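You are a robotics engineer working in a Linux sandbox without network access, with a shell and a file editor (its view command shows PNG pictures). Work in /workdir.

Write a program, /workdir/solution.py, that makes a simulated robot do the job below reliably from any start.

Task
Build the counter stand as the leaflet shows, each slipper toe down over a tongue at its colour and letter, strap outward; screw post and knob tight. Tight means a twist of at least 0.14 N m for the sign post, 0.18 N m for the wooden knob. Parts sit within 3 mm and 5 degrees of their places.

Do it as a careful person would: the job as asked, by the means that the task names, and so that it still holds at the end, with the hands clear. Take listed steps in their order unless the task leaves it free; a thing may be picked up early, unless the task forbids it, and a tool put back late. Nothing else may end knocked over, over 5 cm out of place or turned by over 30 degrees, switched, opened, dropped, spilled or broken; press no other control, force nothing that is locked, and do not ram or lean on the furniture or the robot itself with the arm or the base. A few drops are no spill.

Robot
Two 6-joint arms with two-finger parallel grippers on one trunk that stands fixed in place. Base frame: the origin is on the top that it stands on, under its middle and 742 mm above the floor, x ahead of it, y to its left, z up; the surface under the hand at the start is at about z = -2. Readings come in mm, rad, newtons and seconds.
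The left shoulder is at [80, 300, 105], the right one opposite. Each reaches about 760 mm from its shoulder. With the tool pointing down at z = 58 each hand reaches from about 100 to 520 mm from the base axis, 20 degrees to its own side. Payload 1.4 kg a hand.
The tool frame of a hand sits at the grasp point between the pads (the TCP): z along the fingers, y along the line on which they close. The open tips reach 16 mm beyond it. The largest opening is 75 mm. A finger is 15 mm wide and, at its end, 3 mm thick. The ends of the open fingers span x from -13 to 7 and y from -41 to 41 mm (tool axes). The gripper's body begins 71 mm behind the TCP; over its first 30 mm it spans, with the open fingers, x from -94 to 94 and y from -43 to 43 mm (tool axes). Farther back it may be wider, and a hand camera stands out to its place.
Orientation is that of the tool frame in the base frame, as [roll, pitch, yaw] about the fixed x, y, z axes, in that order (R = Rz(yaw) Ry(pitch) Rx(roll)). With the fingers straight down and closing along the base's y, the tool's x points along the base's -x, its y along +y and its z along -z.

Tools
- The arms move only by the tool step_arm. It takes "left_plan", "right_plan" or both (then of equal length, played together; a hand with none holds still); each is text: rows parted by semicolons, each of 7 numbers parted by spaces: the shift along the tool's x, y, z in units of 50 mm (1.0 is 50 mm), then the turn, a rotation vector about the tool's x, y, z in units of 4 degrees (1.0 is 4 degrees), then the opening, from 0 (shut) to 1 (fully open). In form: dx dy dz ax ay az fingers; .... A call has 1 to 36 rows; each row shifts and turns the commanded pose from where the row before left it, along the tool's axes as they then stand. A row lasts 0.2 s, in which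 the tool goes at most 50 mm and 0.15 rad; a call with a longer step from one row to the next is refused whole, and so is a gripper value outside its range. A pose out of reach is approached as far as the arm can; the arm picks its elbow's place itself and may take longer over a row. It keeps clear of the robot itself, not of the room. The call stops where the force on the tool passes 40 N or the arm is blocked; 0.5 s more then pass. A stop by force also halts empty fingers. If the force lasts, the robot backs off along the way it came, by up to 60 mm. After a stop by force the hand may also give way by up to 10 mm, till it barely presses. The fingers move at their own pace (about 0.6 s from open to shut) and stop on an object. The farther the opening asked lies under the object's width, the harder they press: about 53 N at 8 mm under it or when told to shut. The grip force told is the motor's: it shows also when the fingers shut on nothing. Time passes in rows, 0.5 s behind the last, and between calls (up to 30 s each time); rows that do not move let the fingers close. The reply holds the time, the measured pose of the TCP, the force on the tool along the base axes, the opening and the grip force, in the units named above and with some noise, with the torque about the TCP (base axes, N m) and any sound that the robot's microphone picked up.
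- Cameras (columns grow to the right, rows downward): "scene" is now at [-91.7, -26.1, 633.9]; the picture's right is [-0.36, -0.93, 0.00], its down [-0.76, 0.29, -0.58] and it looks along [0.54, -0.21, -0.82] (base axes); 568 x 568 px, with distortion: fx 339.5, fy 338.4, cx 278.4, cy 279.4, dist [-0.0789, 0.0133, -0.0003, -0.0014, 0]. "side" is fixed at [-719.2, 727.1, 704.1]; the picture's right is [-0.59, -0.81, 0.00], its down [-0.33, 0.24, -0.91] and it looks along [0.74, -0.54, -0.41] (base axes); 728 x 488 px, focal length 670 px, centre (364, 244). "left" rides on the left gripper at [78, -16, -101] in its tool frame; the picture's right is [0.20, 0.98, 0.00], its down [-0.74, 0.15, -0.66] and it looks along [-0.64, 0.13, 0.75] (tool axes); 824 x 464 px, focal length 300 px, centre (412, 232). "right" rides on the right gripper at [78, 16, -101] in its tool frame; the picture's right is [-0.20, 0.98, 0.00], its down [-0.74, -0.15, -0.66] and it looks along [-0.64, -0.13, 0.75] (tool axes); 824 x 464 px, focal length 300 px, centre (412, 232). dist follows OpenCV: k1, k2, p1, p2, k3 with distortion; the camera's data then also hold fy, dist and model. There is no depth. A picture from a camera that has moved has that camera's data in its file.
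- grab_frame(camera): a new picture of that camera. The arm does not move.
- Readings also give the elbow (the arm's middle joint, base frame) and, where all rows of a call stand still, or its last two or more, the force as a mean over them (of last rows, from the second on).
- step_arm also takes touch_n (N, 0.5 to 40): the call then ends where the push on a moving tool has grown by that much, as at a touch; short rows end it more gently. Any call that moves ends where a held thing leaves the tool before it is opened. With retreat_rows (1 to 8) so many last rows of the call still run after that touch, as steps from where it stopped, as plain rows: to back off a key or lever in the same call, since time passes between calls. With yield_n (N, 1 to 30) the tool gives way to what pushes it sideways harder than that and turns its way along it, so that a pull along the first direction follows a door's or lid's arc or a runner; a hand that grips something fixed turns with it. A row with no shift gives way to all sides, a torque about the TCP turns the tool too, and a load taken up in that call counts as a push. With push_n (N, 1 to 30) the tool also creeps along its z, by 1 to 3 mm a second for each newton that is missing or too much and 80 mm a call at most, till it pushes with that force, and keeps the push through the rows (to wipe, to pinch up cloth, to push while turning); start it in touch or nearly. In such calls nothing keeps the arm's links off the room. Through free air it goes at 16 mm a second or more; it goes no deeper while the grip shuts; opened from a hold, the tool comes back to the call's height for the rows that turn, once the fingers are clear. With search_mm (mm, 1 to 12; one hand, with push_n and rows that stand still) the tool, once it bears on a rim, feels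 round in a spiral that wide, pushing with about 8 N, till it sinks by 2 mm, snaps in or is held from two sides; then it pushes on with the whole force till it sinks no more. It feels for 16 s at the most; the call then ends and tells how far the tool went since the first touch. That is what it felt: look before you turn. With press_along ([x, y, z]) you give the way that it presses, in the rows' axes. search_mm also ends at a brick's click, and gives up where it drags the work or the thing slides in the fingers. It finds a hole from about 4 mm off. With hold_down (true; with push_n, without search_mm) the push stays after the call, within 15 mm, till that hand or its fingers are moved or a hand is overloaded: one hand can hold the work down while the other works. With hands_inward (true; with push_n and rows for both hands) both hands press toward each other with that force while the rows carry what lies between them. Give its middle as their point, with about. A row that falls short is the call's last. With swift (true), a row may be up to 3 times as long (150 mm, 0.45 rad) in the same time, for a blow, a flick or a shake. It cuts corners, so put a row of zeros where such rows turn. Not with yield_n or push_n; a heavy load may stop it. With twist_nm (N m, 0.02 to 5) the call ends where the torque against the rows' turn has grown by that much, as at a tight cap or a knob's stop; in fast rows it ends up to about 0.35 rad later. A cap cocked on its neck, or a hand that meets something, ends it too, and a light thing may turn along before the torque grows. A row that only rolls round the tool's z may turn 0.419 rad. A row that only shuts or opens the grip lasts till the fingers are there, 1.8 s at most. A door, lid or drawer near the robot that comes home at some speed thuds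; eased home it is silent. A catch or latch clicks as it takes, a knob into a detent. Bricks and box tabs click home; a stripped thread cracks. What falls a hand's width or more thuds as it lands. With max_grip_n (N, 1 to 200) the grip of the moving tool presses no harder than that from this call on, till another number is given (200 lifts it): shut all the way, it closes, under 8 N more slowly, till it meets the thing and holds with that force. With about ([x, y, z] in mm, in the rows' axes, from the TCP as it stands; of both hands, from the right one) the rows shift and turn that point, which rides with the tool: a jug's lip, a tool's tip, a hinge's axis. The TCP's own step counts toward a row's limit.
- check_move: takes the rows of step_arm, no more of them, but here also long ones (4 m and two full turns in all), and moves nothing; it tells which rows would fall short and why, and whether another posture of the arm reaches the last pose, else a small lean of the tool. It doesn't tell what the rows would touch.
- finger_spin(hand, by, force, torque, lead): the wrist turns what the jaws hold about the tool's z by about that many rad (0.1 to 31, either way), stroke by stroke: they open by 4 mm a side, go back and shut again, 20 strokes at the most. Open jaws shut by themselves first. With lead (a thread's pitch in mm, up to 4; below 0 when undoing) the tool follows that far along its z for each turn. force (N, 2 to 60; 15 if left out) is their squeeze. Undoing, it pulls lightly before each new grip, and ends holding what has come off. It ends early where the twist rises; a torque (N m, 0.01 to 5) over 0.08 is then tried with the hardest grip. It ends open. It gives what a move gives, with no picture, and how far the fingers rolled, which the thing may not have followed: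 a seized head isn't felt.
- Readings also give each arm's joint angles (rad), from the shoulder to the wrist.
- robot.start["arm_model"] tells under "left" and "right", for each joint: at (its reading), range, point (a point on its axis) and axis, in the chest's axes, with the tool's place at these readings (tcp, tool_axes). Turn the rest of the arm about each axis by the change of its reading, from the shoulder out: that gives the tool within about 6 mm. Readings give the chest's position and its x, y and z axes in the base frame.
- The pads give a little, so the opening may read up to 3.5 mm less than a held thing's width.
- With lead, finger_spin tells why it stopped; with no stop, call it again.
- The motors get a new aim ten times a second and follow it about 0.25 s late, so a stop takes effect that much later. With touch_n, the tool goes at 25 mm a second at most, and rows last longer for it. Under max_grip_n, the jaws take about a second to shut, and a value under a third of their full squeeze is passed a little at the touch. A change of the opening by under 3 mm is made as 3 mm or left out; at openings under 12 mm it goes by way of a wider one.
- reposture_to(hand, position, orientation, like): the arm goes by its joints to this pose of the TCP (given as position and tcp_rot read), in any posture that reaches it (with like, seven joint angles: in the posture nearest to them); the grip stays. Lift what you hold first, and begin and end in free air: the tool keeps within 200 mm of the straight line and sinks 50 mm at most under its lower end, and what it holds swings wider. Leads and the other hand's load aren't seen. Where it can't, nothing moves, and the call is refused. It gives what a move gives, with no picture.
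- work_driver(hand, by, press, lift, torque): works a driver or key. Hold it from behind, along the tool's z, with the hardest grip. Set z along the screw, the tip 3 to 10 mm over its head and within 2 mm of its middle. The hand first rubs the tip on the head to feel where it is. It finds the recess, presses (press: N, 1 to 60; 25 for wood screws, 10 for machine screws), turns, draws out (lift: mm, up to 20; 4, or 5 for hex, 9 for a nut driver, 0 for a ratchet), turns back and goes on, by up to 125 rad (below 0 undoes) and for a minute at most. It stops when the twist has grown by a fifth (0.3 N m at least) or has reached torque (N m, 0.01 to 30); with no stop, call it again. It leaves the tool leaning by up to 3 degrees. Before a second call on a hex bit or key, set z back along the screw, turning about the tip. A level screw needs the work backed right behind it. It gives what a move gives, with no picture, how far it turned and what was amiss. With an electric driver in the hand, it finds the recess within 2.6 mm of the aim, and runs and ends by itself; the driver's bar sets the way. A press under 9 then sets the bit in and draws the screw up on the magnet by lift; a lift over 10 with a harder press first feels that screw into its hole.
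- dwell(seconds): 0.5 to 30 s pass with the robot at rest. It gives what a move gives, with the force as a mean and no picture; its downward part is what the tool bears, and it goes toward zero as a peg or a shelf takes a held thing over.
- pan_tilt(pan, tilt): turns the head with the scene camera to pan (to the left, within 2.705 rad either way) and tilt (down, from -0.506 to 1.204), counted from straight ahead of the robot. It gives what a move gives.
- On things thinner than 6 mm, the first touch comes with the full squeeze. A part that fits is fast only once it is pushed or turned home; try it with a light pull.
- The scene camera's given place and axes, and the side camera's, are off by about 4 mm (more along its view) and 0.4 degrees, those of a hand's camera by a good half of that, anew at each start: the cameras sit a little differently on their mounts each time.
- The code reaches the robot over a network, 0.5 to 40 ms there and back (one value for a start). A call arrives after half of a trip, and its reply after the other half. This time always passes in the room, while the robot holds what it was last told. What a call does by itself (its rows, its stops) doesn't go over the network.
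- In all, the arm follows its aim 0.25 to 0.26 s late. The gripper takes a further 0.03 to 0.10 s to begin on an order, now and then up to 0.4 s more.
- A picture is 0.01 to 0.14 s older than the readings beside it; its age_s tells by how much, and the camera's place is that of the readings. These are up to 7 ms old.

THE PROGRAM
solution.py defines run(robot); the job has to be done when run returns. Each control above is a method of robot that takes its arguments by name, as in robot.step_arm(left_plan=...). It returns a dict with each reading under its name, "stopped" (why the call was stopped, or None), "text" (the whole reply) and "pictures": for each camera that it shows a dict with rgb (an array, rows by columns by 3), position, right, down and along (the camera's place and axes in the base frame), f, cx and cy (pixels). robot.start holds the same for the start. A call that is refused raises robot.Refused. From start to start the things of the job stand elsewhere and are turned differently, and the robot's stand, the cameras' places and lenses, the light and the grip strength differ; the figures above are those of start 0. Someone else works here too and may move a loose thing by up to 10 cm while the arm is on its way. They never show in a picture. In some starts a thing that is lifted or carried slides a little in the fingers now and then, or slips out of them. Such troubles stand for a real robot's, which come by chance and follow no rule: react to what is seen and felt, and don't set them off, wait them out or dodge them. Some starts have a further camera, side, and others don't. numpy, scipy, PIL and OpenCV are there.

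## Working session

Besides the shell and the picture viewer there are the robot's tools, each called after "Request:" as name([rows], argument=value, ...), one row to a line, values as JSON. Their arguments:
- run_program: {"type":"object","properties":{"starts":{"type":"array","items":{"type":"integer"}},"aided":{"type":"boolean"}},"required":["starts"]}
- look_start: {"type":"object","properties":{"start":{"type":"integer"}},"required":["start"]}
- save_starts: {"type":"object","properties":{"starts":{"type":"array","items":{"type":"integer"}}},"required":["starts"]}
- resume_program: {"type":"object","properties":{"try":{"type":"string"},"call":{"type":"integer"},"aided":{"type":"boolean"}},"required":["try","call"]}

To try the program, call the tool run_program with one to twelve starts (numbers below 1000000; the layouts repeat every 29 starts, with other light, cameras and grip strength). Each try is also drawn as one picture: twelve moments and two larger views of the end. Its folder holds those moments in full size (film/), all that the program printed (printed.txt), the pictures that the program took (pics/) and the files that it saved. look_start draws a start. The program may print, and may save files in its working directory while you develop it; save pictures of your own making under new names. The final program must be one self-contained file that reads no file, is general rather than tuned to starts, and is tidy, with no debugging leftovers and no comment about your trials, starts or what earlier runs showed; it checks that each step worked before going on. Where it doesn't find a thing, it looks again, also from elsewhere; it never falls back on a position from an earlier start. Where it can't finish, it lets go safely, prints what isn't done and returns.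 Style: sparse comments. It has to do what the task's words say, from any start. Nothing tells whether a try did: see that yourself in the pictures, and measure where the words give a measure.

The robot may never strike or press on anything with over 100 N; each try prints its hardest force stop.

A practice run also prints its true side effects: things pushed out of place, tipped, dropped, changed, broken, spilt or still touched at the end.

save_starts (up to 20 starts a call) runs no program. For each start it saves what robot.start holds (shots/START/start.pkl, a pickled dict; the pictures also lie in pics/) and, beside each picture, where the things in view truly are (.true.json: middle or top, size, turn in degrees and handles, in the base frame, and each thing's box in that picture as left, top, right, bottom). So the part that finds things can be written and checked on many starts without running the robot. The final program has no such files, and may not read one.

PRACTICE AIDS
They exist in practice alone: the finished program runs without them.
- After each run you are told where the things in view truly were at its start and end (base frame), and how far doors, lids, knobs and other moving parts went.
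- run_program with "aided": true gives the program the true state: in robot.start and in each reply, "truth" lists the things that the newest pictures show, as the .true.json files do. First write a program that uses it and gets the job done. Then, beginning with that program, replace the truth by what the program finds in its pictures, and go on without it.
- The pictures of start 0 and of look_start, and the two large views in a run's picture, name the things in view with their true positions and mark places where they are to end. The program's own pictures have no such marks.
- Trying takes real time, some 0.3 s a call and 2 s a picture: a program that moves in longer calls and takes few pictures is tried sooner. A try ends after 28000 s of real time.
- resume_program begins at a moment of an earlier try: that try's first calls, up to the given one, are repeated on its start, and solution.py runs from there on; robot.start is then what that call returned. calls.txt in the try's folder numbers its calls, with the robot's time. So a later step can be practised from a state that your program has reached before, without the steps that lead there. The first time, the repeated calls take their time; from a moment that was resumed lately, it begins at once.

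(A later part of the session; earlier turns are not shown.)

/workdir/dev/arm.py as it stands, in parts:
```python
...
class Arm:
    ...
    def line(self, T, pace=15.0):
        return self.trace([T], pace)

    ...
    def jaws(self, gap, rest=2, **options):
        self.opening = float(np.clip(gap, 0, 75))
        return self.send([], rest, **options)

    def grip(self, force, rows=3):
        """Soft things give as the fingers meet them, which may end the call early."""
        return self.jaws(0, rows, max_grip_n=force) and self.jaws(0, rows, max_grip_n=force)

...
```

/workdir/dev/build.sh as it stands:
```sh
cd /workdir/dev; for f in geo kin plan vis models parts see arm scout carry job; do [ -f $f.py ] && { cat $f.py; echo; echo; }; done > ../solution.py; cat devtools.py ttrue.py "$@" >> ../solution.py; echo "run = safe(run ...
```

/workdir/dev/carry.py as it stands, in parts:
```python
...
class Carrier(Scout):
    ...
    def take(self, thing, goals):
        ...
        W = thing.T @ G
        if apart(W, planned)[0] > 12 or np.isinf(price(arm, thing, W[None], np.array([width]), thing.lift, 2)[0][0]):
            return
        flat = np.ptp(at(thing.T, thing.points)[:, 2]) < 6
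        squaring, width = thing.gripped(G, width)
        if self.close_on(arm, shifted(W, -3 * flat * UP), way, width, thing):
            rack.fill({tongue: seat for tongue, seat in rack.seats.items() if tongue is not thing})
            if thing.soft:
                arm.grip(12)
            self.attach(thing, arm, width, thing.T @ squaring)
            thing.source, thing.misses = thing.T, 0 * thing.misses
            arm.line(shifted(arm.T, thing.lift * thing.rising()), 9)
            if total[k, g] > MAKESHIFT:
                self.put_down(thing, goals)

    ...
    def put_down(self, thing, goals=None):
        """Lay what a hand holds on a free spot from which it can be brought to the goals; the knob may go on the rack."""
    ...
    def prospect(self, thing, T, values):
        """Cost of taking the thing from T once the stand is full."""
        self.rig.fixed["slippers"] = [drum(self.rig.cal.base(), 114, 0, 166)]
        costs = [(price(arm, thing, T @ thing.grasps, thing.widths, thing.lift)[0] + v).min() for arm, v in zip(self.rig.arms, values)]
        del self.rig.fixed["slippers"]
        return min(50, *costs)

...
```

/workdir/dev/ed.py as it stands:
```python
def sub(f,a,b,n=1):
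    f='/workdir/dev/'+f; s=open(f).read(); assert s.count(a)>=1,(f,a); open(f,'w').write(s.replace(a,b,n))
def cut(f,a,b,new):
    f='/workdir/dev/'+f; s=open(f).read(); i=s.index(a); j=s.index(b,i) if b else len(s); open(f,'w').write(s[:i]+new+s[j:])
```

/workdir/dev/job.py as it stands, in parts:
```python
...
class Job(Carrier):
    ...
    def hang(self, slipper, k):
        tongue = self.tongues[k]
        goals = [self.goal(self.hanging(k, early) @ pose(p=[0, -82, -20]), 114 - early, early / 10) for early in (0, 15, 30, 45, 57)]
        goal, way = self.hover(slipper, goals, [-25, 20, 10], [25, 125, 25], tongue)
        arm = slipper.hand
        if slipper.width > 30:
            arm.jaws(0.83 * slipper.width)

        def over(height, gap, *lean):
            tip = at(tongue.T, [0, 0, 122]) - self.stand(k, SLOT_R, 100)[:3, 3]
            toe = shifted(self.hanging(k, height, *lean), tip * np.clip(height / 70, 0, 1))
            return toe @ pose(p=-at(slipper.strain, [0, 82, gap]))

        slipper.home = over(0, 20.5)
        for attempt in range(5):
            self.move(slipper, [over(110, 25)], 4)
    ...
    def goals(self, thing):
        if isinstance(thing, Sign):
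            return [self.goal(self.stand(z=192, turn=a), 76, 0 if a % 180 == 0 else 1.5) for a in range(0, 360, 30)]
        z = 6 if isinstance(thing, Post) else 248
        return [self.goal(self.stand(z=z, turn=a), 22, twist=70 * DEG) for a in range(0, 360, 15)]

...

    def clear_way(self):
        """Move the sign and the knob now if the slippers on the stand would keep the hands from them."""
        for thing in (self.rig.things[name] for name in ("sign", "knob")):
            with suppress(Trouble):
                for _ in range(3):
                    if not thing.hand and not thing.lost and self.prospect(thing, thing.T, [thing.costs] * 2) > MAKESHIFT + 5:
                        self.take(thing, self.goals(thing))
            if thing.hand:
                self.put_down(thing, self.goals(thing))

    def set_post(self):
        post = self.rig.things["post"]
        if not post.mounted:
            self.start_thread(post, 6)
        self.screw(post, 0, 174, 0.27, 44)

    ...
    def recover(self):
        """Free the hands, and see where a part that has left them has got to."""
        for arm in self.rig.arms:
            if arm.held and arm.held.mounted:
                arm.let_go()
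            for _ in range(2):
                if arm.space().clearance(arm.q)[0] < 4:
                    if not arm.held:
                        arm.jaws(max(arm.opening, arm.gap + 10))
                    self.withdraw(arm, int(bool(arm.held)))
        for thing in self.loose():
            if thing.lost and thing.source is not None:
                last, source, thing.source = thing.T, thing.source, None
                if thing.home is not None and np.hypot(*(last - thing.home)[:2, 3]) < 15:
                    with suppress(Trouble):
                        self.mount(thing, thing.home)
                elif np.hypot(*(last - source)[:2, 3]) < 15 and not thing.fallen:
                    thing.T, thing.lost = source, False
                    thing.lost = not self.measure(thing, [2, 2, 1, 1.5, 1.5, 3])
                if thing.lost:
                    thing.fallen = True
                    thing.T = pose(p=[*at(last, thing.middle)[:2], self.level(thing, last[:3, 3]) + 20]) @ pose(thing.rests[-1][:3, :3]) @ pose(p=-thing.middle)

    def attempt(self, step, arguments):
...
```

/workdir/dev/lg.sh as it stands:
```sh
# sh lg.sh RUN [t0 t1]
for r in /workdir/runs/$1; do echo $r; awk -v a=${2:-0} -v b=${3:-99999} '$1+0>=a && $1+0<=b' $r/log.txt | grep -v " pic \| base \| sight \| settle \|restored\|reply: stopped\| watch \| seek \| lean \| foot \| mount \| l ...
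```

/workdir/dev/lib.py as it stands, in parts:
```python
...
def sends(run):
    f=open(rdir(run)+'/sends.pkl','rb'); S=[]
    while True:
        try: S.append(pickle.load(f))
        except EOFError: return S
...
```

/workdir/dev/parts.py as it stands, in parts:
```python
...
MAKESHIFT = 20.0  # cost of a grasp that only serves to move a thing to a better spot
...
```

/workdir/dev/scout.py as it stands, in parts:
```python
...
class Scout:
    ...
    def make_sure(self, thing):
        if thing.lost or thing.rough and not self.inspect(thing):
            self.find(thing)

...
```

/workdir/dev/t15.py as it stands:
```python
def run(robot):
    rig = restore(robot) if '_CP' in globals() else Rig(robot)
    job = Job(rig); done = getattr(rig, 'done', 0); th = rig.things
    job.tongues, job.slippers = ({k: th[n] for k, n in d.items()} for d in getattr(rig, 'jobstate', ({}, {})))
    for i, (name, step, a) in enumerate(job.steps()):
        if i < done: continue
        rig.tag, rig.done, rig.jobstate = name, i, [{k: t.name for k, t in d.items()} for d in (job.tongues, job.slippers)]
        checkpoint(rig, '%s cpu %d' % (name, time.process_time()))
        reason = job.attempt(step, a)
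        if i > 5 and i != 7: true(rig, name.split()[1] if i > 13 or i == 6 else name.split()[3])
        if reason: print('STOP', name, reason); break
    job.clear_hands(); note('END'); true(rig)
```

View /workdir/runs/027_start20/film.png

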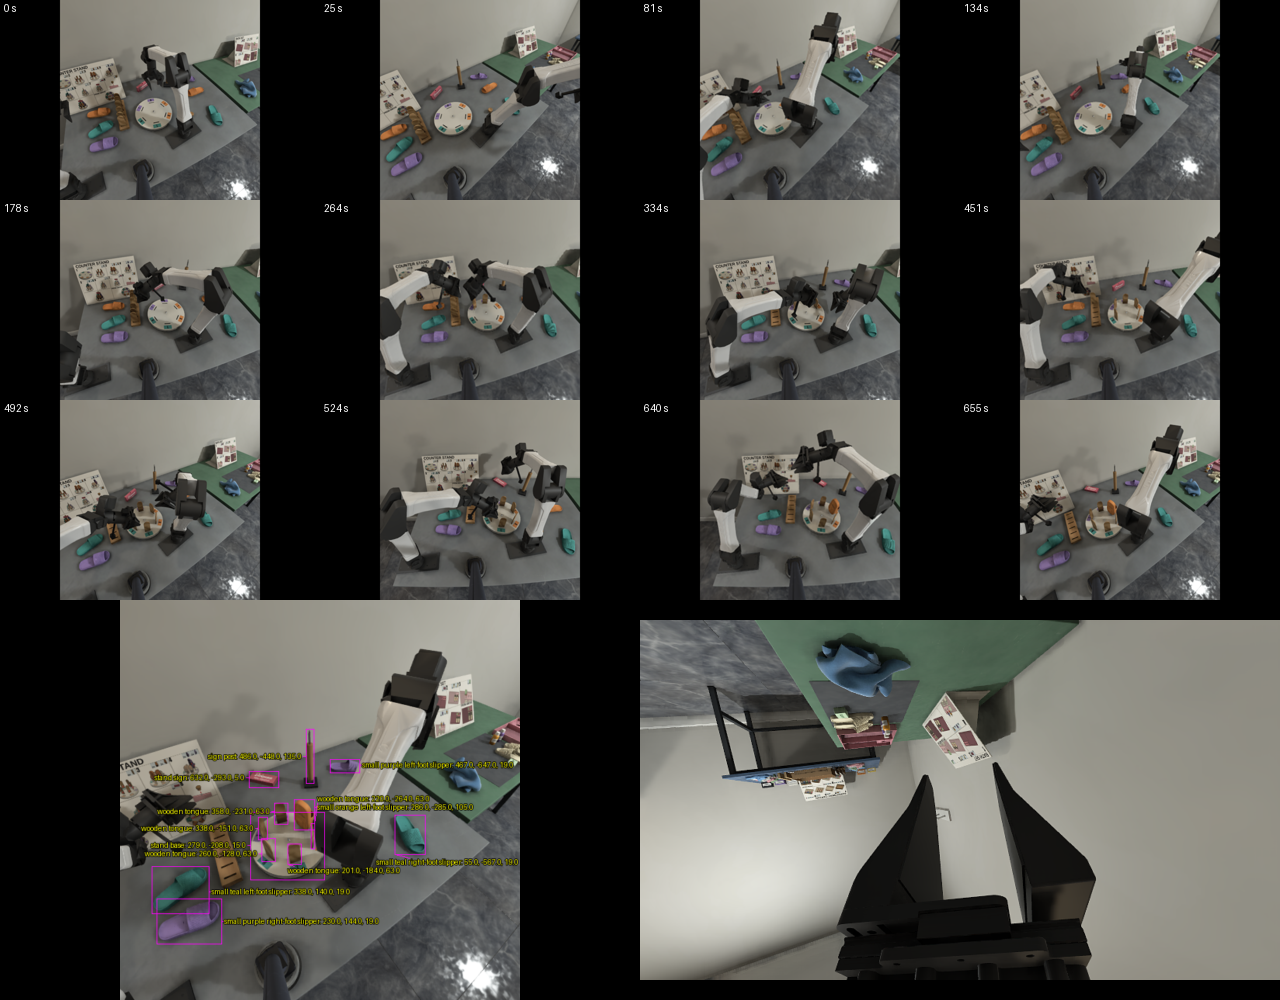

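```bash
cd /workdir/dev; cat > q.py <<'E'
from lib import *
for run in ['026_start2','026_start4','026_start9','027_start4','027_start5','027_start10','027_start22']:
    S=sends(run); print(run); line=''
    for i,s in enumerate(S):
        f=s['o'].get('max_grip_n')
        if f and f<20:
            nxt=[t['gap'] for t in S[i+1:i+9] if t['arm']==s['arm'] and not t['o']][:3]
            line+=' | %d %s %gN %.1f>%s'%(s['n'],s['arm'][0],f,s['gap'],'/'.join('%.0f'%g for g in nxt))
    print(line[:900])
E
python3 q.py
```

```text
026_start2
 | 293 l 6.5N 52.2>52/52 | 306 r 6.5N 37.0> | 307 r 6.5N 37.2>39 | 308 r 14N 36.9>39 | 309 l 3N 45.0>66/75/75 | 310 l 1N 45.4>66/75/75 | 313 r 6.5N 39.5>39/39/44 | 341 r 6.5N 47.7>48/48/48 | 377 r 6.5N 42.0>42/42 | 388 l 6.5N 44.1>46 | 389 l 14N 43.9>46 | 390 r 3N 37.2>56/70/70 | 391 r 1N 37.2>56/70/70 | 394 l 6.5N 46.2>46 | 407 r 6.5N 17.9>13 | 408 r 14N 18.1>13 | 409 l 3N 54.9>59/73/73 | 410 l 1N 56.4>59/73/73 | 413 r 6.5N 13.5>13/13/13 | 445 l 6.5N 46.5>46/46 | 455 r 6.5N 16.3>13 | 456 r 14N 15.8>13 | 457 l 3N 50.9>57/71/71 | 458 l 1N 53.0>57/71/71 | 461 r 6.5N 12.9>13/13/13 | 493 r 6.5N 50.0>50/50 | 505 l 6.5N 17.9> | 506 l 14N 17.9>11 | 507 r 3N 53.8>60/73/73 | 508 r 1N 56.2>60/73/73 | 511 l 6.5N 11.2>11/11/11 | 545 l 6.5N 44.5>44/44/44
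026_start4
 | 301 r 6.5N 52.9>53/53/53 | 334 l 6.5N 50.8>51/51 | 347 r 6.5N 41.1>42 | 348 r 14N 38.2>42 | 349 l 3N 43.9>59/73/73 | 350 l 1N 43.9>59/73/73 | 353 r 6.5N 41.7>42/42/42 | 390 r 6.5N 44.5>44/44 | 400 l 6.5N 48.1> | 401 l 6.5N 48.1>51 | 402 l 14N 48.1>51 | 403 r 3N 40.5>56/70/70 | 404 r 1N 40.1>56/70/70 | 407 l 6.5N 50.3>51 | 419 r 6.5N 16.8>14 | 420 r 14N 15.5>14 | 421 l 3N 58.8>66/75/75 | 422 l 1N 61.4>66/75/75 | 425 r 6.5N 13.6>14/14/14 | 459 l 6.5N 47.3>47/47 | 469 r 6.5N 15.6>13 | 470 r 14N 14.6>13 | 471 l 3N 54.4>56/71/71 | 472 l 1N 55.4>56/71/71 | 475 r 6.5N 13.3>13/13/13 | 508 r 6.5N 50.3>50/50 | 521 l 6.5N 16.2> | 522 l 14N 15.1>14 | 523 r 3N 57.1>60/72/72 | 524 r 1N 58.5>60/72/72 | 527 l 6.5N 13.6>14/14/13 | 560 l 6.5N 44.5>44/44/44
026_start9
 | 286 l 6.5N 52.8>53/53 | 298 r 6.5N 17.1>13 | 299 r 14N 15.4>13 | 300 l 3N 60.9>67/75/75 | 301 l 1N 62.6>67/75/75 | 304 r 6.5N 12.6>13/13/13 | 337 r 6.5N 45.5>46/44/44 | 367 r 6.5N 43.8>44/44/44 | 396 l 6.5N 47.9>48/48 | 408 r 6.5N 38.5> | 409 r 14N 37.4>40 | 410 l 3N 42.3>60/74/74 | 411 l 1N 42.3>60/74/74 | 414 r 6.5N 40.2>40/40/52 | 448 r 6.5N 49.7>50/50 | 459 l 6.5N 17.5>12 | 460 l 14N 15.4>12 | 461 r 3N 54.6>58/72/72 | 462 r 1N 56.7>58/72/72 | 465 l 6.5N 12.2>12/12/12 | 500 l 6.5N 45.5>46/46/46 | 531 l 6.5N 44.1>44/44/44
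027_start4
 | 296 r 6.5N 52.4>50/50/53 | 297 r 12N 50.3>50/50/53
027_start5
 | 303 l 6.5N 47.9>47/47 | 304 l 12N 47.3>47/47 | 316 l 6.5N 47.3>59/73 | 318 r 6.5N 16.6> | 319 r 14N 16.6>13 | 320 l 3N 52.9>59/73/73 | 321 l 1N 54.8>59/73/73 | 324 r 8N 13.3>13/13/13 | 360 r 6.5N 49.7>48/48 | 361 r 12N 48.0>48/48 | 370 r 6.5N 48.0>59/73 | 373 l 6.5N 16.6> | 374 l 14N 15.6>13 | 375 r 3N 55.3>59/73/73 | 376 r 1N 57.6>59/73/73 | 379 l 8N 13.3>13/13/13 | 413 l 6.5N 49.4>47/47 | 414 l 12N 47.0>47/47 | 422 l 6.5N 47.0>59/73 | 424 r 6.5N 41.3>41 | 425 r 14N 38.0>41 | 426 l 3N 41.9>59/73/73 | 427 l 1N 42.2>59/73/73 | 430 r 8N 41.0>41/45/45
027_start10
 | 289 l 6.5N 50.7>47/47 | 290 l 12N 47.3>47/47 | 298 l 6.5N 47.3>60/73 | 301 r 6.5N 18.0> | 302 r 14N 17.0>13 | 303 l 3N 55.8>60/73/73 | 304 l 1N 58.5>60/73/73 | 307 r 8N 12.9>13/13/13 | 341 r 6.5N 46.9>47/47/47 | 342 r 12N 46.9>47/47/47 | 374 l 6.5N 53.7>51/51 | 375 l 12N 50.7>51/51 | 383 l 6.5N 50.7>66/75 | 386 r 6.5N 38.8>40 | 387 r 14N 37.7>40 | 388 l 3N 45.9>66/75/75 | 389 l 1N 45.9>66/75/75 | 392 r 8N 40.1>40/45/45
027_start22
 | 283 l 6.5N 50.7>48/48 | 284 l 12N 48.6>48/48 | 294 l 6.5N 47.8>58/73 | 296 r 6.5N 17.2>13 | 297 r 14N 15.9>13 | 298 l 3N 55.4>58/73/73 | 299 l 1N 58.0>58/73/73 | 302 r 8N 13.0>13/13/13 | 334 r 6.5N 53.0>51/51 | 335 r 12N 50.7>51/51 | 344 r 6.5N 50.7>66/75 | 346 l 6.5N 41.1>41 | 347 l 14N 38.2>41 | 348 r 3N 44.7>66/75/75 | 349 r 1N 45.0>66/75/75 | 352 l 8N 40.6>41/45/45
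```

```bash
cd /workdir/dev; cat > e.py <<'E'
from ed import *
sub('job.py','''        if slipper.width > 30:
            arm.jaws(0.83 * slipper.width)
''','''        if slipper.width > 30 and arm.gap < 0.8 * slipper.width:
            arm.grip(5.5)
''')
sub('carry.py','''                arm.grip(12)
''','''                arm.grip(9, 5)
''')
sub('job.py','''            if thing.lost and thing.source is not None:''','''            if thing.lost and thing.source is not None and thing.T is not None:''')
cut('job.py','    def clear_way(self):','    def set_post(self):','''    def move_aside(self, thing):
        for _ in range(4):
            if thing.hand:
                self.put_down(thing, self.goals(thing))
            self.make_sure(thing)
            if self.prospect(thing, thing.T, [thing.costs] * 2) < MAKESHIFT + 5:
                return
            self.take(thing, self.goals(thing))

    def clear_way(self):
        """Move the sign and the knob now if the slippers on the stand would keep the hands from them."""
        for thing in (self.rig.things[name] for name in ("sign", "knob")):
            self.attempt(self.move_aside, (thing,))
            if thing.hand:
                self.put_down(thing)

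''')
E
python3 e.py; cat mkcp.py t16.py ttrue.py; sh build.sh t15.py
```

```text
# python3 mkcp.py RUN N  -> cp.py
import sys,pickle,glob,zlib,base64,cv2
r=min(glob.glob(f'/workdir/runs/{sys.argv[1]}*'),key=len); n=int(sys.argv[2])
d=pickle.load(open(f'{r}/cp{n}.pkl','rb')); d['n']=n; d['pics']={}
for f in sorted(glob.glob(r+'/views/*.pkl')):
    v=pickle.load(open(f,'rb'))
    if v['cam'] not in d['pics']: d['pics'][v['cam']]=dict(v['pic'],rgb=cv2.imdecode(v['pic']['rgb'],1).shape)
    if {'left','right'}<=set(d['pics']): break
open('/workdir/dev/cp.py','w').write('_CP = %r\n'%base64.b64encode(zlib.compress(pickle.dumps(d))))
def run(robot):
    rig = Rig(robot); job = Job(rig); job.survey(); checkpoint(rig)
    o = max((t for t in rig.things.values() if t.colour == 'purple'), key=lambda t: t.T[0, 3])
    upright = pose(axes([1, 0, 0], -UP))
    goals = [job.goal(job.stand(1, 62, 82 + e) @ upright, 114 - e, c) for e, c in ((0, 0), (30, 3))]
    if job.pick_costs(o, goals)[0].min() > 20:
        for i in range(2):
            t0 = time.process_time(); ok = job.drag(o, goals); note(ok, time.process_time() - t0); job.make_sure(o)
            note('NOW', o.T[:3, 3], heading(o.T[:3, 1]), job.pick_costs(o, goals)[0].min())
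            if job.pick_costs(o, goals)[0].min() < 20: break
        job.bring(o, goals); job.put_down(o)
    else:
        for name, step in (('post', job.set_post), ('sign', job.set_sign), ('knob', job.set_knob)):
            rig.tag = name; checkpoint(rig, name); reason = job.attempt(step, ()); true(rig)
            if reason: print('STOP', name, reason); break
    job.clear_hands()
def true(rig, key=''):
    robot = rig.robot
    if not robot.start.get('truth') and not robot.truth: return
    B = rig.cal.base(); rig.call('pan_tilt', pan=heading(B[:3, 3]), tilt=.8); robot.grab_frame(camera='scene')
    if tget('base'): rig.B0 = shifted(tpose(tget('base')[0]), [0, 0, 8])
    for t in tget(key) if hasattr(rig, 'B0') else []:
        p = at(inv(rig.B0), t['centre'])
        if np.hypot(*p[:2]) < 130:
            k = round(heading(p) / DEG / 60) % 6; p = rz(-k * 60 * DEG) @ p if np.hypot(*p[:2]) > 30 else p
            note('TRUE', t['name'], k, p, 'yaw', (t['yaw'] - heading(rig.B0[:3, 0]) / DEG + 15) % 30 - 15, 'tilt', t['tilt'])
```

Request:
run_program(starts=[4,34,39,44,20,51], aided=true)

```text
start 4: the program ran to its end; ended at 4136 s after 1575 calls; force stops 0; side effects: none; picture: runs/028_start4/film.png
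truly, at the start (base frame, mm): stand base middle [360.0, -126.0, 13.0], turned -92.0 degrees; small orange right-foot slipper middle [369.0, -488.0, 17.0], turned -166.0 degrees; small orange left-foot slipper middle [479.0, 260.0, 17.0], turned -179.0 degrees; small purple right-foot slipper middle [260.0, 289.0, 17.0], turned -146.0 degrees; small purple left-foot slipper middle [550.0, -400.0, 17.0], turned -45.0 degrees; small teal right-foot slipper middle [199.0, -435.0, 17.0], turned -92.0 degrees; small teal left-foot slipper middle [387.0, 245.0, 17.0], turned 176.0 degrees; wooden tongue middle [265.0, 78.0, 59.0], turned -87.0 degrees; wooden tongue middle [299.0, 80.0, 59.0], turned -87.0 degrees; wooden tongue middle [339.0, 82.0, 59.0], turned -87.0 degrees; wooden tongue middle [385.0, 84.0, 59.0], turned -87.0 degrees; wooden tongue middle [425.0, 86.0, 59.0], turned -87.0 degrees; wooden tongue middle [459.0, 88.0, 59.0], turned -87.0 degrees; stand sign middle [162.0, -142.0, 18.0], turned -37.0 degrees; sign post middle [593.0, -221.0, 132.0], turned -122.0 degrees; wooden knob middle [390.0, -292.0, 7.0], turned 161.0 degrees
truly, at the end (base frame, mm): stand base middle [359.0, -125.0, 13.0], turned -94.0 degrees; small orange right-foot slipper middle [287.0, -62.0, 97.0], turned 64.0 degrees; small orange left-foot slipper middle [280.0, -177.0, 97.0], turned 108.0 degrees; small purple right-foot slipper middle [347.0, -218.0, 98.0], turned -177.0 degrees; small purple left-foot slipper middle [440.0, -172.0, 98.0], turned -132.0 degrees; small teal right-foot slipper middle [448.0, -94.0, 97.0], turned -56.0 degrees; small teal left-foot slipper middle [359.0, -30.0, 98.0], turned -11.0 degrees; wooden tongue middle [365.0, -40.0,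 60.0], turned -4.0 degrees; wooden tongue middle [354.0, -209.0, 60.0], turned 176.0 degrees; wooden tongue middle [429.0, -172.0, 60.0], turned -124.0 degrees; wooden tongue middle [436.0, -90.0, 61.0], turned -64.0 degrees; wooden tongue middle [290.0, -75.0, 61.0], turned -124.0 degrees; wooden tongue middle [284.0, -165.0, 61.0], turned -64.0 degrees; stand sign middle [358.0, -124.0, 236.0], turned 86.0 degrees; sign post middle [359.0, -125.0, 147.0], turned -66.0 degrees; wooden knob middle [359.0, -125.0, 275.0], turned 126.0 degrees

start 34: the program ran to its end; ended at 1421 s after 758 calls; force stops 0; side effects: none; picture: runs/028_start34/film.png
truly, at the start (base frame, mm): stand base middle [519.0, 129.0, 11.0], turned -4.0 degrees; small orange right-foot slipper middle [320.0, -96.0, 15.0], turned -31.0 degrees; small orange left-foot slipper middle [503.0, 521.0, 15.0], turned 179.0 degrees; small purple right-foot slipper middle [265.0, 555.0, 15.0], turned -100.0 degrees; small purple left-foot slipper middle [517.0, -215.0, 15.0], turned -145.0 degrees; small teal right-foot slipper middle [93.0, -139.0, 15.0], turned 95.0 degrees; small teal left-foot slipper middle [408.0, 570.0, 15.0], turned -10.0 degrees; wooden tongue middle [195.0, 422.0, 57.0], turned -107.0 degrees; wooden tongue middle [228.0, 412.0, 57.0], turned -107.0 degrees; wooden tongue middle [266.0, 400.0, 57.0], turned -107.0 degrees; wooden tongue middle [310.0, 386.0, 57.0], turned -107.0 degrees; wooden tongue middle [348.0, 374.0, 57.0], turned -107.0 degrees; wooden tongue middle [381.0, 364.0, 57.0], turned -107.0 degrees; stand sign middle [284.0, 48.0, 16.0], turned 166.0 degrees; sign post middle [496.0, -67.0, 131.0], turned -87.0 degrees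; wooden knob middle [128.0, 112.0, 5.0], turned 62.0 degrees
truly, at the end (base frame, mm): stand base middle [519.0, 129.0, 11.0], turned -4.0 degrees; small orange right-foot slipper middle [455.0, 58.0, 96.0], turned 150.0 degrees; small orange left-foot slipper middle [571.0, 49.0, 97.0], turned -155.0 degrees; small purple right-foot slipper middle [612.0, 112.0, 96.0], turned -92.0 degrees; small purple left-foot slipper middle [562.0, 215.0, 96.0], turned -37.0 degrees; small teal right-foot slipper middle [485.0, 218.0, 97.0], turned 23.0 degrees; small teal left-foot slipper middle [424.0, 127.0, 97.0], turned 87.0 degrees; wooden tongue middle [559.0, 54.0, 59.0], turned -154.0 degrees; wooden tongue middle [483.0, 206.0, 58.0], turned -154.0 degrees; wooden tongue middle [603.0, 121.0, 59.0], turned -94.0 degrees; wooden tongue middle [564.0, 201.0, 59.0], turned 146.0 degrees; wooden tongue middle [434.0, 134.0, 58.0], turned -94.0 degrees; wooden tongue middle [469.0, 61.0, 59.0], turned 146.0 degrees; stand sign middle [249.0, 135.0, 1.0], turned -11.0 degrees; sign post middle [519.0, 129.0, 145.0], turned -33.0 degrees; wooden knob middle [128.0, 112.0, 5.0], turned 62.0 degrees
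STOP the sign neither hand can take the sign

start 39: the program ran to its end; ended at 2275 s after 1141 calls; force stops 0; side effects: none; picture: runs/028_start39/film.png
truly, at the start (base frame, mm): stand base middle [551.0, -207.0, 12.0], turned 7.0 degrees; small orange right-foot slipper middle [373.0, -504.0, 16.0], turned 16.0 degrees; small orange left-foot slipper middle [445.0, 118.0, 16.0], turned -178.0 degrees; small purple right-foot slipper middle [183.0, 143.0, 16.0], turned 13.0 degrees; small purple left-foot slipper middle [608.0, -578.0, 16.0], turned 98.0 degrees; small teal right-foot slipper middle [170.0, -653.0, 16.0], turned 46.0 degrees; small teal left-foot slipper middle [324.0, 134.0, 16.0], turned -173.0 degrees; wooden tongue middle [173.0, -116.0, 58.0], turned -74.0 degrees; wooden tongue middle [205.0, -107.0, 58.0], turned -74.0 degrees; wooden tongue middle [244.0, -95.0, 58.0], turned -74.0 degrees; wooden tongue middle [288.0, -82.0, 58.0], turned -74.0 degrees; wooden tongue middle [326.0, -71.0, 58.0], turned -74.0 degrees; wooden tongue middle [359.0, -61.0, 58.0], turned -74.0 degrees; stand sign middle [253.0, -234.0, 17.0], turned -140.0 degrees; sign post middle [579.0, -414.0, 131.0], turned -73.0 degrees; wooden knob middle [277.0, -340.0, 6.0], turned 154.0 degrees
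truly, at the end (base frame, mm): stand base middle [535.0, -230.0, 12.0], turned -7.0 degrees; small orange right-foot slipper middle [469.0, -298.0, 96.0], turned 151.0 degrees; small orange left-foot slipper middle [583.0, -311.0, 96.0], turned -164.0 degrees; small purple right-foot slipper middle [628.0, -247.0, 97.0], turned -91.0 degrees; small purple left-foot slipper middle [582.0, -148.0, 96.0], turned -42.0 degrees; small teal right-foot slipper middle [505.0, -141.0, 97.0], turned 28.0 degrees; small teal left-foot slipper middle [441.0, -226.0, 97.0], turned 81.0 degrees; wooden tongue middle [619.0, -240.0, 59.0], turned -97.0 degrees; wooden tongue middle [482.0, -296.0, 60.0], turned 143.0 degrees; wooden tongue middle [572.0, -307.0, 60.0], turned -157.0 degrees; wooden tongue middle [584.0, -160.0, 60.0], turned -37.0 degrees; wooden tongue middle [502.0, -152.0, 59.0], turned -157.0 degrees; wooden tongue middle [451.0, -220.0, 59.0], turned -97.0 degrees; stand sign middle [536.0, -230.0, 235.0], turned 172.0 degrees; sign post middle [535.0, -230.0, 145.0], turned -35.0 degrees; wooden knob middle [535.0, -230.0, 274.0], turned 20.0 degrees
STOP the knob the fingers miss the knob

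start 44: the program ran to its end; ended at 879 s after 491 calls; force stops 0; side effects: none; picture: runs/028_start44/film.png
truly, at the start (base frame, mm): stand base middle [522.0, 144.0, 15.0], turned 179.0 degrees; small orange right-foot slipper middle [352.0, -215.0, 19.0], turned 18.0 degrees; small orange left-foot slipper middle [414.0, 535.0, 19.0], turned 177.0 degrees; small purple right-foot slipper middle [79.0, 501.0, 19.0], turned 110.0 degrees; small purple left-foot slipper middle [623.0, -190.0, 19.0], turned -173.0 degrees; small teal right-foot slipper middle [157.0, -82.0, 19.0], turned -164.0 degrees; small teal left-foot slipper middle [290.0, 516.0, 19.0], turned 174.0 degrees; wooden tongue middle [189.0, 361.0, 61.0], turned -96.0 degrees; wooden tongue middle [223.0, 357.0, 61.0], turned -96.0 degrees; wooden tongue middle [263.0, 353.0, 61.0], turned -96.0 degrees; wooden tongue middle [308.0, 348.0, 61.0], turned -96.0 degrees; wooden tongue middle [348.0, 343.0, 61.0], turned -96.0 degrees; wooden tongue middle [382.0, 339.0, 61.0], turned -96.0 degrees; stand sign middle [305.0, 84.0, 20.0], turned -65.0 degrees; sign post middle [444.0, -57.0, 134.0], turned -73.0 degrees; wooden knob middle [252.0, 199.0, 9.0], turned -147.0 degrees
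truly, at the end (base frame, mm): stand base middle [522.0, 144.0, 15.0], turned 179.0 degrees; small orange right-foot slipper middle [579.0, 215.0, 101.0], turned -29.0 degrees; small orange left-foot slipper middle [469.0, 224.0, 101.0], turned 26.0 degrees; small purple right-foot slipper middle [79.0, 501.0, 19.0], turned 110.0 degrees; small purple left-foot slipper middle [559.0, -209.0, 25.0], turned -71.0 degrees; small teal right-foot slipper middle [157.0, -82.0, 19.0], turned -164.0 degrees; small teal left-foot slipper middle [290.0, 516.0, 19.0], turned 174.0 degrees; wooden tongue middle [563.0, 73.0, 62.0], turned -151.0 degrees; wooden tongue middle [480.0, 218.0, 62.0], turned -151.0 degrees; wooden tongue middle [567.0, 214.0, 63.0], turned 149.0 degrees; wooden tongue middle [601.0, 144.0, 62.0], turned -91.0 degrees; wooden tongue middle [440.0, 145.0, 62.0], turned -90.0 degrees; wooden tongue middle [480.0, 74.0, 62.0], turned 149.0 degrees; stand sign middle [305.0, 84.0, 20.0], turned -65.0 degrees; sign post middle [444.0, -57.0, 134.0], turned -73.0 degrees; wooden knob middle [252.0, 199.0, 9.0], turned -147.0 degrees
CRASH 82, in bring
    self.take(thing, goals)
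    ~~~~~~~~~^^^^^^^^^^^^^^
  File "solution.py", line 1905, in take
    self.glance(holder)
    ~~~~~~~~~~~^^^^^^^^
  File "solution.py", line 1708, in glance
    view = self.scene(np.clip(heading(thing.T[:3, 3] + self.rig.cal.base()[:3, 3]), -0.8, 0.8))
                                      ~~~~~~~^^^^^^^
TypeError: 'NoneType' object is not subscriptable

start 20: the program ran to its end; ended at 1390 s after 863 calls; force stops 0; side effects: none; picture: runs/028_start20/film.png
truly, at the start (base frame, mm): stand base middle [279.0, -208.0, 15.0], turned -16.0 degrees; small orange right-foot slipper middle [297.0, -601.0, 19.0], turned -7.0 degrees; small orange left-foot slipper middle [471.0, 128.0, 19.0], turned 167.0 degrees; small purple right-foot slipper middle [230.0, 144.0, 19.0], turned 169.0 degrees; small purple left-foot slipper middle [467.0, -647.0, 19.0], turned 141.0 degrees; small teal right-foot slipper middle [55.0, -567.0, 19.0], turned 63.0 degrees; small teal left-foot slipper middle [338.0, 140.0, 19.0], turned -169.0 degrees; wooden tongue middle [286.0, 1.0, 62.0], turned -99.0 degrees; wooden tongue middle [319.0, -4.0, 62.0], turned -99.0 degrees; wooden tongue middle [359.0, -10.0, 62.0], turned -99.0 degrees; wooden tongue middle [404.0, -17.0, 62.0], turned -99.0 degrees; wooden tongue middle [444.0, -23.0, 62.0], turned -99.0 degrees; wooden tongue middle [477.0, -29.0, 62.0], turned -99.0 degrees; stand sign middle [557.0, -250.0, 20.0], turned 111.0 degrees; sign post middle [486.0, -448.0, 135.0], turned -121.0 degrees; wooden knob middle [140.0, -423.0, 9.0], turned 16.0 degrees
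truly, at the end (base frame, mm): stand base middle [279.0, -208.0, 15.0], turned -16.0 degrees; small orange right-foot slipper middle [437.0, 65.0, 26.0], turned -146.0 degrees; small orange left-foot slipper middle [313.0, -288.0, 102.0], turned -166.0 degrees; small purple right-foot slipper middle [230.0, 144.0, 19.0], turned 169.0 degrees; small purple left-foot slipper middle [467.0, -647.0, 19.0], turned 141.0 degrees; small teal right-foot slipper middle [55.0, -567.0, 19.0], turned 63.0 degrees; small teal left-foot slipper middle [338.0, 140.0, 19.0], turned -169.0 degrees; wooden tongue middle [338.0, -151.0, 63.0], turned -46.0 degrees; wooden tongue middle [302.0, -284.0, 64.0], turned -167.0 degrees; wooden tongue middle [358.0, -230.0, 63.0], turned -106.0 degrees; wooden tongue middle [260.0, -128.0, 63.0], turned -167.0 degrees; wooden tongue middle [220.0, -265.0, 63.0], turned -47.0 degrees; wooden tongue middle [201.0, -184.0, 63.0], turned -106.0 degrees; stand sign middle [316.0, -425.0, 20.0], turned -161.0 degrees; sign post middle [486.0, -448.0, 135.0], turned -121.0 degrees; wooden knob middle [140.0, -423.0, 9.0], turned 16.0 degrees
STOP the slipper at orange R the orange slipper 1 does not go over its tongue

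start 51: the program ran to its end; ended at 2475 s after 1237 calls; force stops 0; side effects: none; picture: runs/028_start51/film.png
truly, at the start (base frame, mm): stand base middle [303.0, 133.0, 13.0], turned -82.0 degrees; small orange right-foot slipper middle [349.0, -294.0, 17.0], turned 3.0 degrees; small orange left-foot slipper middle [384.0, 479.0, 17.0], turned -169.0 degrees; small purple right-foot slipper middle [114.0, 534.0, 17.0], turned -118.0 degrees; small purple left-foot slipper middle [573.0, -242.0, 17.0], turned 60.0 degrees; small teal right-foot slipper middle [166.0, -164.0, 17.0], turned -23.0 degrees; small teal left-foot slipper middle [263.0, 482.0, 17.0], turned -178.0 degrees; wooden tongue middle [162.0, 318.0, 59.0], turned -84.0 degrees; wooden tongue middle [196.0, 322.0, 59.0], turned -84.0 degrees; wooden tongue middle [236.0, 327.0, 59.0], turned -84.0 degrees; wooden tongue middle [281.0, 332.0, 59.0], turned -84.0 degrees; wooden tongue middle [321.0, 336.0, 59.0], turned -84.0 degrees; wooden tongue middle [355.0, 340.0, 59.0], turned -84.0 degrees; stand sign middle [518.0, 148.0, 18.0], turned 24.0 degrees; sign post middle [547.0, 1.0, 133.0], turned -117.0 degrees; wooden knob middle [344.0, -145.0, 7.0], turned -27.0 degrees
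truly, at the end (base frame, mm): stand base middle [303.0, 131.0, 13.0], turned -83.0 degrees; small orange right-foot slipper middle [220.0, 174.0, 98.0], turned 74.0 degrees; small orange left-foot slipper middle [236.0, 65.0, 97.0], turned 119.0 degrees; small purple right-foot slipper middle [306.0, 43.0, 100.0], turned -167.0 degrees; small purple left-foot slipper middle [393.0, 101.0, 98.0], turned -121.0 degrees; small teal right-foot slipper middle [381.0, 178.0, 99.0], turned -50.0 degrees; small teal left-foot slipper middle [282.0, 223.0, 98.0], turned -1.0 degrees; wooden tongue middle [238.0, 78.0, 61.0], turned -53.0 degrees; wooden tongue middle [226.0, 165.0, 61.0], turned -113.0 degrees; wooden tongue middle [382.0, 99.0, 61.0], turned -113.0 degrees; wooden tongue middle [372.0, 181.0, 61.0], turned -53.0 degrees; wooden tongue middle [291.0, 215.0, 61.0], turned -173.0 degrees; wooden tongue middle [314.0, 47.0, 60.0], turned -173.0 degrees; stand sign middle [304.0, 131.0, 236.0], turned -83.0 degrees; sign post middle [303.0, 131.0, 147.0], turned -66.0 degrees; wooden knob middle [303.0, 131.0, 275.0], turned -67.0 degrees
```

```bash
cd /workdir/dev; for s in 4 34 39 44 20 51; do echo == $s; grep "CHECKPOINT.*cpu\|TROUBLE\|thud\|crack" ../runs/028_start$s/log.txt | grep -v "tongue at\|looking" | cut -c1-110 | sed 's/CHECKPOINT/CP/; s/the slipper at//' | tr '\n' ';' | sed 's/  */ /g'; echo; done
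```

```text
== 4
 513.9 CP 295 making room round the stand cpu 42; 513.9 CP 295 orange R cpu 42; 574.3 CP 329 orange L cpu 46; 669.7 CP 384 purple L cpu 52; 800.8 CP 462 purple R cpu 61; 887.0 CP 514 teal R cpu 67; 977.2 CP 568 teal L cpu 72;1033.5 CP 608 the post cpu 78;1516.5 TROUBLE the post does not get tight;1987.4 TROUBLE the post does not get tight;2453.3 TROUBLE the post does not get tight;2921.8 TROUBLE the post does not get tight;3401.0 TROUBLE the post does not get tight;3498.7 CP 1313 the sign cpu 89;3571.6 CP 1359 the knob cpu 95;3578.1 TROUBLE no clear way for the right arm;4068.2 TROUBLE the knob does not get tight;
== 34
 488.6 CP 275 making room round the stand cpu 41; 488.6 CP 275 orange L cpu 41; 587.5 CP 330 orange R cpu 47; 677.6 CP 383 purple R cpu 52; 763.0 CP 435 purple L cpu 56; 857.2 CP 488 teal R cpu 62; 919.4 CP 522 teal L cpu 66;1016.0 CP 577 the post cpu 71;1067.7 TROUBLE out of the left arm's reach;1321.9 CP 695 the sign cpu 74;1345.6 reply: heard thud;1354.3 TROUBLE the sign slipped out of the fingers;1366.5 TROUBLE neither hand can take the sign;1377.2 TROUBLE neither hand can take the sign;1391.4 TROUBLE neither hand can take the sign;1401.5 TROUBLE neither hand can take the sign;1410.7 TROUBLE neither hand can take the sign;
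== 39
 497.6 CP 281 making room round the stand cpu 40; 497.6 CP 281 orange L cpu 41; 629.1 CP 343 orange R cpu 67; 680.3 CP 375 purple R cpu 71; 766.8 CP 427 purple L cpu 75; 864.5 CP 481 teal R cpu 81; 985.3 CP 552 teal L cpu 88;1145.6 CP 647 the post cpu 96;1433.7 CP 772 the sign cpu 100;1522.2 CP 824 the knob cpu 107;1993.5 TROUBLE the knob does not get tight;2190.4 TROUBLE the fingers miss the knob;2217.9 TROUBLE the fingers miss the knob;2233.1 TROUBLE the fingers miss the knob;2248.5 TROUBLE the fingers miss the knob;2264.0 TROUBLE the fingers miss the knob;
== 44
 549.8 CP 311 making room round the stand cpu 44; 549.8 CP 311 orange R cpu 45; 644.4 CP 364 orange L cpu 51; 696.6 CP 396 purple L cpu 54; 879.1 TROUBLE the purple slipper 1 is nowhere to be seen;
== 20
 615.0 TROUBLE no way to bring the tongue 6 to its place; 751.8 CP 447 making room round the stand cpu 81; 793.1 CP 467 orange L cpu 89; 885.1 CP 521 orange R cpu 95; 958.7 TROUBLE the left arm was stopped on its way;1015.6 TROUBLE the orange slipper 1 does not go over its tongue;1131.7 TROUBLE the orange slipper 1 does not go over its tongue;1184.7 TROUBLE the orange slipper 1 does not go over its tongue;1300.2 TROUBLE the orange slipper 1 does not go over its tongue;1363.7 TROUBLE the orange slipper 1 does not go over its tongue;
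== 51
 468.6 CP 277 making room round the stand cpu 38; 468.6 CP 277 orange L cpu 38; 554.4 CP 328 orange R cpu 44; 641.3 CP 380 purple L cpu 49; 725.4 CP 431 purple R cpu 53; 826.5 CP 486 teal R cpu 60; 920.2 CP 540 teal L cpu 66;1038.0 CP 610 the post cpu 73;1467.8 TROUBLE the post does not get tight;1589.3 CP 838 the sign cpu 78;1710.7 CP 904 the knob cpu 95;2136.6 TROUBLE the knob does not get tight;2407.8 TROUBLE the knob does not get tight;
```

```bash
cd /workdir/dev; sh lg.sh 028_start4 1033 1330 | cut -c1-130 | awk '!/stroke/ || NR%2==0'; echo; sh lg.sh 028_start4 3401 3500 | grep -v TRUE | cut -c1-130
```

```text
/workdir/runs/028_start4
1033.5 TRUE small teal right-foot slipper 2 [92.4 -9.5 79.0] yaw 1.00 tilt 93
1033.5 TRUE small teal left-foot slipper 3 [86.9 3.0 80.0] yaw 0.00 tilt 91
1033.5 CHECKPOINT 608 the post cpu 78
1034.6 TAKE post right grasp 153 [0.0 0.0 174.0] [0.68 0.18 -0.71] 25 cost 1.58 0.00
1038.4 MOVED post [30.7 -8.7 1.0]
1044.1 TAKE post right grasp 153 [0.0 0.0 174.0] [0.68 0.18 -0.71] 25 cost 1.59 0.00
1053.2 closed 24.00 25 55.90 [-0.6 -0.5 -1.8] [-1.4 -0.6 -1.6 0.0 -0.2 -0.1]
1077.1 feel 1 4
1084.0 seat 0 [-1.6 0.5 -7.0] [4.3 1.1 1.8]
1084.0 seated? [-1.3 0.2 -6.9]
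1100.6 thread 24.00 -114.00 -1.23 0.62 [-3.2 -5.4 -9.0]
1109.0 SCREW right [-0.71 0.00 -0.71] -0.71 6.00 -120.00 -72.75 5.50
1126.2 stroke 0.00 44 42.80 0.02 0.65 24.00 [-0.09 -0.03 0.08] [-1.6 -3.0 -0.4]
1151.6 stroke 0.70 44 43.40 -0.02 0.51 24.00 [-0.02 0.02 0.04] [-1.0 -3.9 -0.8]
1176.8 stroke 1.40 44 43.30 0.05 0.45 24.00 [-0.07 0.16 0.11] [-0.3 -3.0 0.3]
1202.3 stroke 2.10 44 43.90 0.09 0.01 24.00 [0.01 0.08 0.15] [-0.4 -4.7 -0.7]
1227.9 stroke 2.80 44 43.90 0.00 0.26 24.00 [0.05 0.13 0.06] [-1.0 -3.7 0.7]
1257.6 stroke 3.50 44 42.50 0.08 0.52 24.00 [0.21 0.01 0.14] [-1.2 -4.7 -0.7]
1290.4 stroke 4.20 44 35.90 0.15 -0.15 22.60 [0.10 -0.01 0.21] [2.1 -6.6 -0.2]
1314.9 right stopped in row 10 the torque grew by the amount asked
1328.8 stroke 5.25 50.60 56.20 0.08 0.70 23.80 [0.18 -0.05 0.14] [0.7 -3.3 -0.7]

/workdir/runs/028_start4
3401.0 MOUNTED post [0.90 0.22 -0.29 -0.00 0.03 0.02]
3401.0 CHECKPOINT 1275 
3401.0 TROUBLE the post does not get tight
3401.0 SCREW right [-0.71 0.00 -0.71] -0.71 6.00 -120.00 -72.75 -0.29
3419.5 stroke 0.00 44 43.20 0.15 0.69 24.00 [0.22 -0.01 0.21] [-1.2 -5.0 0.0]
3431.0 stroke 0.35 44 43.90 0.14 0.55 24.00 [0.12 0.04 0.20] [-0.7 -5.4 0.3]
3442.2 stroke 0.70 50.60 56.20 0.27 1.03 24.00 [0.20 0.03 0.33] [-1.1 -4.4 -0.3]
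3454.2 stroke 1.05 50.60 55.50 0.16 0.76 24.00 [0.14 0.04 0.22] [-1.4 -4.3 0.1]
3466.3 stroke 1.40 58.19 56.30 0.29 1.30 24.00 [0.08 0.08 0.35] [-0.9 -4.6 1.3]
3478.3 stroke 1.75 58.19 56.00 0.25 1.10 24.00 [0.15 0.02 0.31] [-0.2 -4.0 -0.5]
3491.2 stroke 2.10 66.92 56.00 0.32 0.96 24.00 [0.23 0.07 0.38] [-0.7 -5.7 0.5]
3497.5 MOUNTED post [-0.14 -0.25 -0.78 -0.00 0.02 -0.02]
3498.7 CHECKPOINT 1313 the sign cpu 89
3499.8 TAKE sign right grasp 43 [-40.0 0.0 34.0] [-0.64 0.00 -0.77] 20 cost 5.57 0.00
```

```bash
cd /workdir/dev; cat > st.sh <<'E'
for r in /workdir/runs/$1; do echo $r; awk '/SCREW/{printf "\n%s %s tilt %s range %s..%s: ",$1,$3,$7,$8,$9} / stroke /{printf "%d/%d ",$6*100,$5} /torque grew/{printf "T "} /MOUNTED (post|knob|sign)/{printf "{%s %s %s %s %s} ",$3,$4,$5,$6,$9}' $r/log.txt | cut -c1-${2:-330}; echo; done
E
sh st.sh '028_start[345]*'
```

```text
/workdir/runs/028_start34

1071.5 left tilt -0.71 range -144.00..-252.00: -4/39 1/39 -1/39 1/40 2/39 0/39 -2/39 4/39 5/39 5/39 7/39 -3/40 20/40 12/39 19/46 27/57 21/58 31/58 26/57 {post [0.08 0.25 0.13 -0.08]} 

/workdir/runs/028_start39

1238.5 right tilt -0.71 range -126.00..-228.00: 4/40 -1/40 0/41 -2/40 1/40 0/41 -1/40 -5/40 -1/41 1/41 -2/40 -4/40 17/39 38/41 28/41 {post [0.72 -0.90 0.09 -0.01]} {sign [-0.07 -0.13 0.30 -0.16]} 
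1633.5 right tilt -0.97 range -114.00..-234.00: 2/30 4/30 1/30 -1/30 1/30 2/30 -5/29 -4/30 -2/30 -3/29 0/31 5/30 2/31 0/30 2/29 2/31 -2/28 11/29 20/30 21/31 14/36 T T -6/52 T T -21/51 T T -18/51 T T -21/51 T T -18/50 T T -5/51 T T -17/52 T T -11/42 T T -2/51 {knob [0.72 -0.15 0.19 0.03]} 
1993.5 right tilt -0.97 range -114.00..-234.00: 14/31 17/28 10/28 19/34 11/32 16/50 T T -10/52 T T -20/49 -5/40 T T -11/50 3/37 T T -21/49 T T -20/52 T T -10/48 T T -8/52 8/39 T T -1/49 8/36 
2193.5 right tilt -0.97 range -114.00..-234.00: -9/19 
2221.2 right tilt -0.97 range -114.00..-234.00: 
2236.4 right tilt -0.97 range -114.00..-234.00: 
2251.9 right tilt -0.97 range -114.00..-234.00: 

/workdir/runs/028_start4

1109.0 right tilt -0.71 range 6.00..-120.00: 2/42 -1/43 -2/43 3/43 5/43 -3/42 9/43 -1/44 0/43 -2/43 8/42 10/43 15/35 9/42 T T -22/55 8/56 6/56 13/56 12/55 9/56 15/55 11/56 10/56 13/55 11/55 7/56 8/56 14/56 10/56 {post [-0.18 0.35 -0.60 0.01]} 
1516.5 right tilt -0.71 range 6.00..-120.00: 12/33 9/43 6/56 0/55 1/56 4/55 5/56 2/55 2/55 40/55 6/55 5/56 1/55 2/56 -1/55 1/55 -2/56 2/55 1/56 9/56 0/56 0/56 -6/55 -1/55 2/56 -4/56 3/56 -2/55 2/56 {post [-0.93 -0.21 -0.17 0.03]} 
1987.4 right tilt -0.71 range 6.00..-120.00: 19/34 9/42 15/55 7/55 6/56 7/56 7/55 -4/56 2/55 0/56 -5/56 3/56 -1/55 2/55 3/55 -5/56 -2/56 2/56 -1/55 5/55 31/56 -6/56 0/56 2/56 -4/55 5/56 -4/55 1/55 2/55 {post [-0.37 -0.22 -0.47 0.01]} 
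2453.3 right tilt -0.71 range 6.00..-120.00: 6/43 9/35 10/43 8/43 -3/44 6/44 1/43 1/43 1/43 3/43 -2/44 -4/42 -1/34 8/35 5/34 -1/36 6/42 0/41 4/41 10/41 1/42 16/41 14/43 9/56 0/55 4/55 5/56 7/56 8/56 {post [-2.3 -1.0 -0.6 -0.0]} 
2921.8 right tilt -0.71 range 6.00..-120.00: 10/44 14/36 4/43 0/56 0/55 0/56 8/55 7/55 38/55 3/56 10/55 -4/55 6/55 10/55 3/55 1/56 1/56 5/56 3/56 -4/56 3/55 2/56 0/55 10/56 0/55 27/56 0/56 1/56 7/56 {post [0.90 0.22 -0.29 0.02]} 
3401.0 right tilt -0.71 range 6.00..-120.00: 15/43 14/43 27/56 16/55 28/56 25/56 32/56 {post [-0.14 -0.25 -0.78 -0.02]} {sign [0.05 0.18 0.30 0.30]} {sign [0.38 -0.29 0.13 0.13]} 
3649.1 left tilt -0.97 range -84.00..-198.00: 0/33 0/32 1/33 -1/33 0/32 -2/32 -2/33 2/27 2/32 0/32 -1/32 1/33 -3/33 -1/33 0/32 2/33 6/32 -2/33 9/32 15/33 9/29 -9/43 13/31 14/33 13/41 17/38 20/54 T T -10/55 24/56 20/53 23/53 21/54 {knob [-1.0 3.4 0.7 0.0]} 
4068.2 left tilt -0.97 range -84.00..-198.00: -15/16 16/28 26/30 23/29 {knob [0.26 -0.46 0.40 -0.01]} {sign [-1.0 -0.2 0.0 -0.6]} 

/workdir/runs/028_start44

/workdir/runs/028_start51

1113.5 left tilt -0.71 range -72.00..-192.00: -3/44 -1/43 5/43 3/44 -3/43 3/43 1/43 -4/43 -1/43 7/43 9/43 23/44 17/42 22/55 21/56 T T -21/56 T T -23/57 T T -21/55 T T -18/56 T T -21/55 22/56 T T -17/56 30/56 T T -22/56 T T 2/56 T T -23/55 T T -28/55 25/55 T T -5/56 T T -13/56 {post [-0.55 -0.12 -0.06 0.01]} 
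1467.8 left tilt -0.71 range -72.00..-192.00: 14/38 18/43 T T -17/56 T T -12/55 T T -4/55 T T -1/56 T T -4/55 42/56 T T 2/56 42/56 40/56 {post [0.21 -0.32 -0.03 -0.01]} {sign [0.11 0.62 -0.19 0.12]} {sign [0.58 0.22 0.61 0.12]} 
1776.8 right tilt -0.97 range 24.00..-96.00: 6/33 -6/33 2/33 3/33 -1/32 3/32 0/32 4/33 1/33 0/33 1/33 1/27 4/32 -3/32 -1/28 2/33 0/32 12/33 11/29 12/32 -3/32 T T -25/45 T T -7/45 T T -25/44 T T -10/56 T T -28/56 T T -14/55 T T -17/45 T T -7/46 T T -7/54 {knob [-0.97 0.04 0.55 -0.02]} 
2136.6 right tilt -0.97 range 24.00..-96.00: 17/30 14/31 12/32 28/38 14/41 17/39 T T -5/55 T T -2/55 T T 5/55 T T 0/56 T T -17/51 T T -4/55 -5/42 -4/43 T T -10/56 -1/39 T T 2/56 T T -17/56 T T -20/56 T T -10/55 T T 5/52 T T -1/55 T T 3/55 T T -15/52 T T -17/53 T T -3/53 T T 7/55 T T -3/53 T T -10/56 T T -5/56 {knob [0.44 0.73 0.
2407.8 right tilt -0.97 range 24.00..-96.00: 24/28 21/30 24/32 23/32 {knob [0.2 -0.2 1.1 -0.1]} {sign [1.2 -0.6 0.4 -1.2]} 
```

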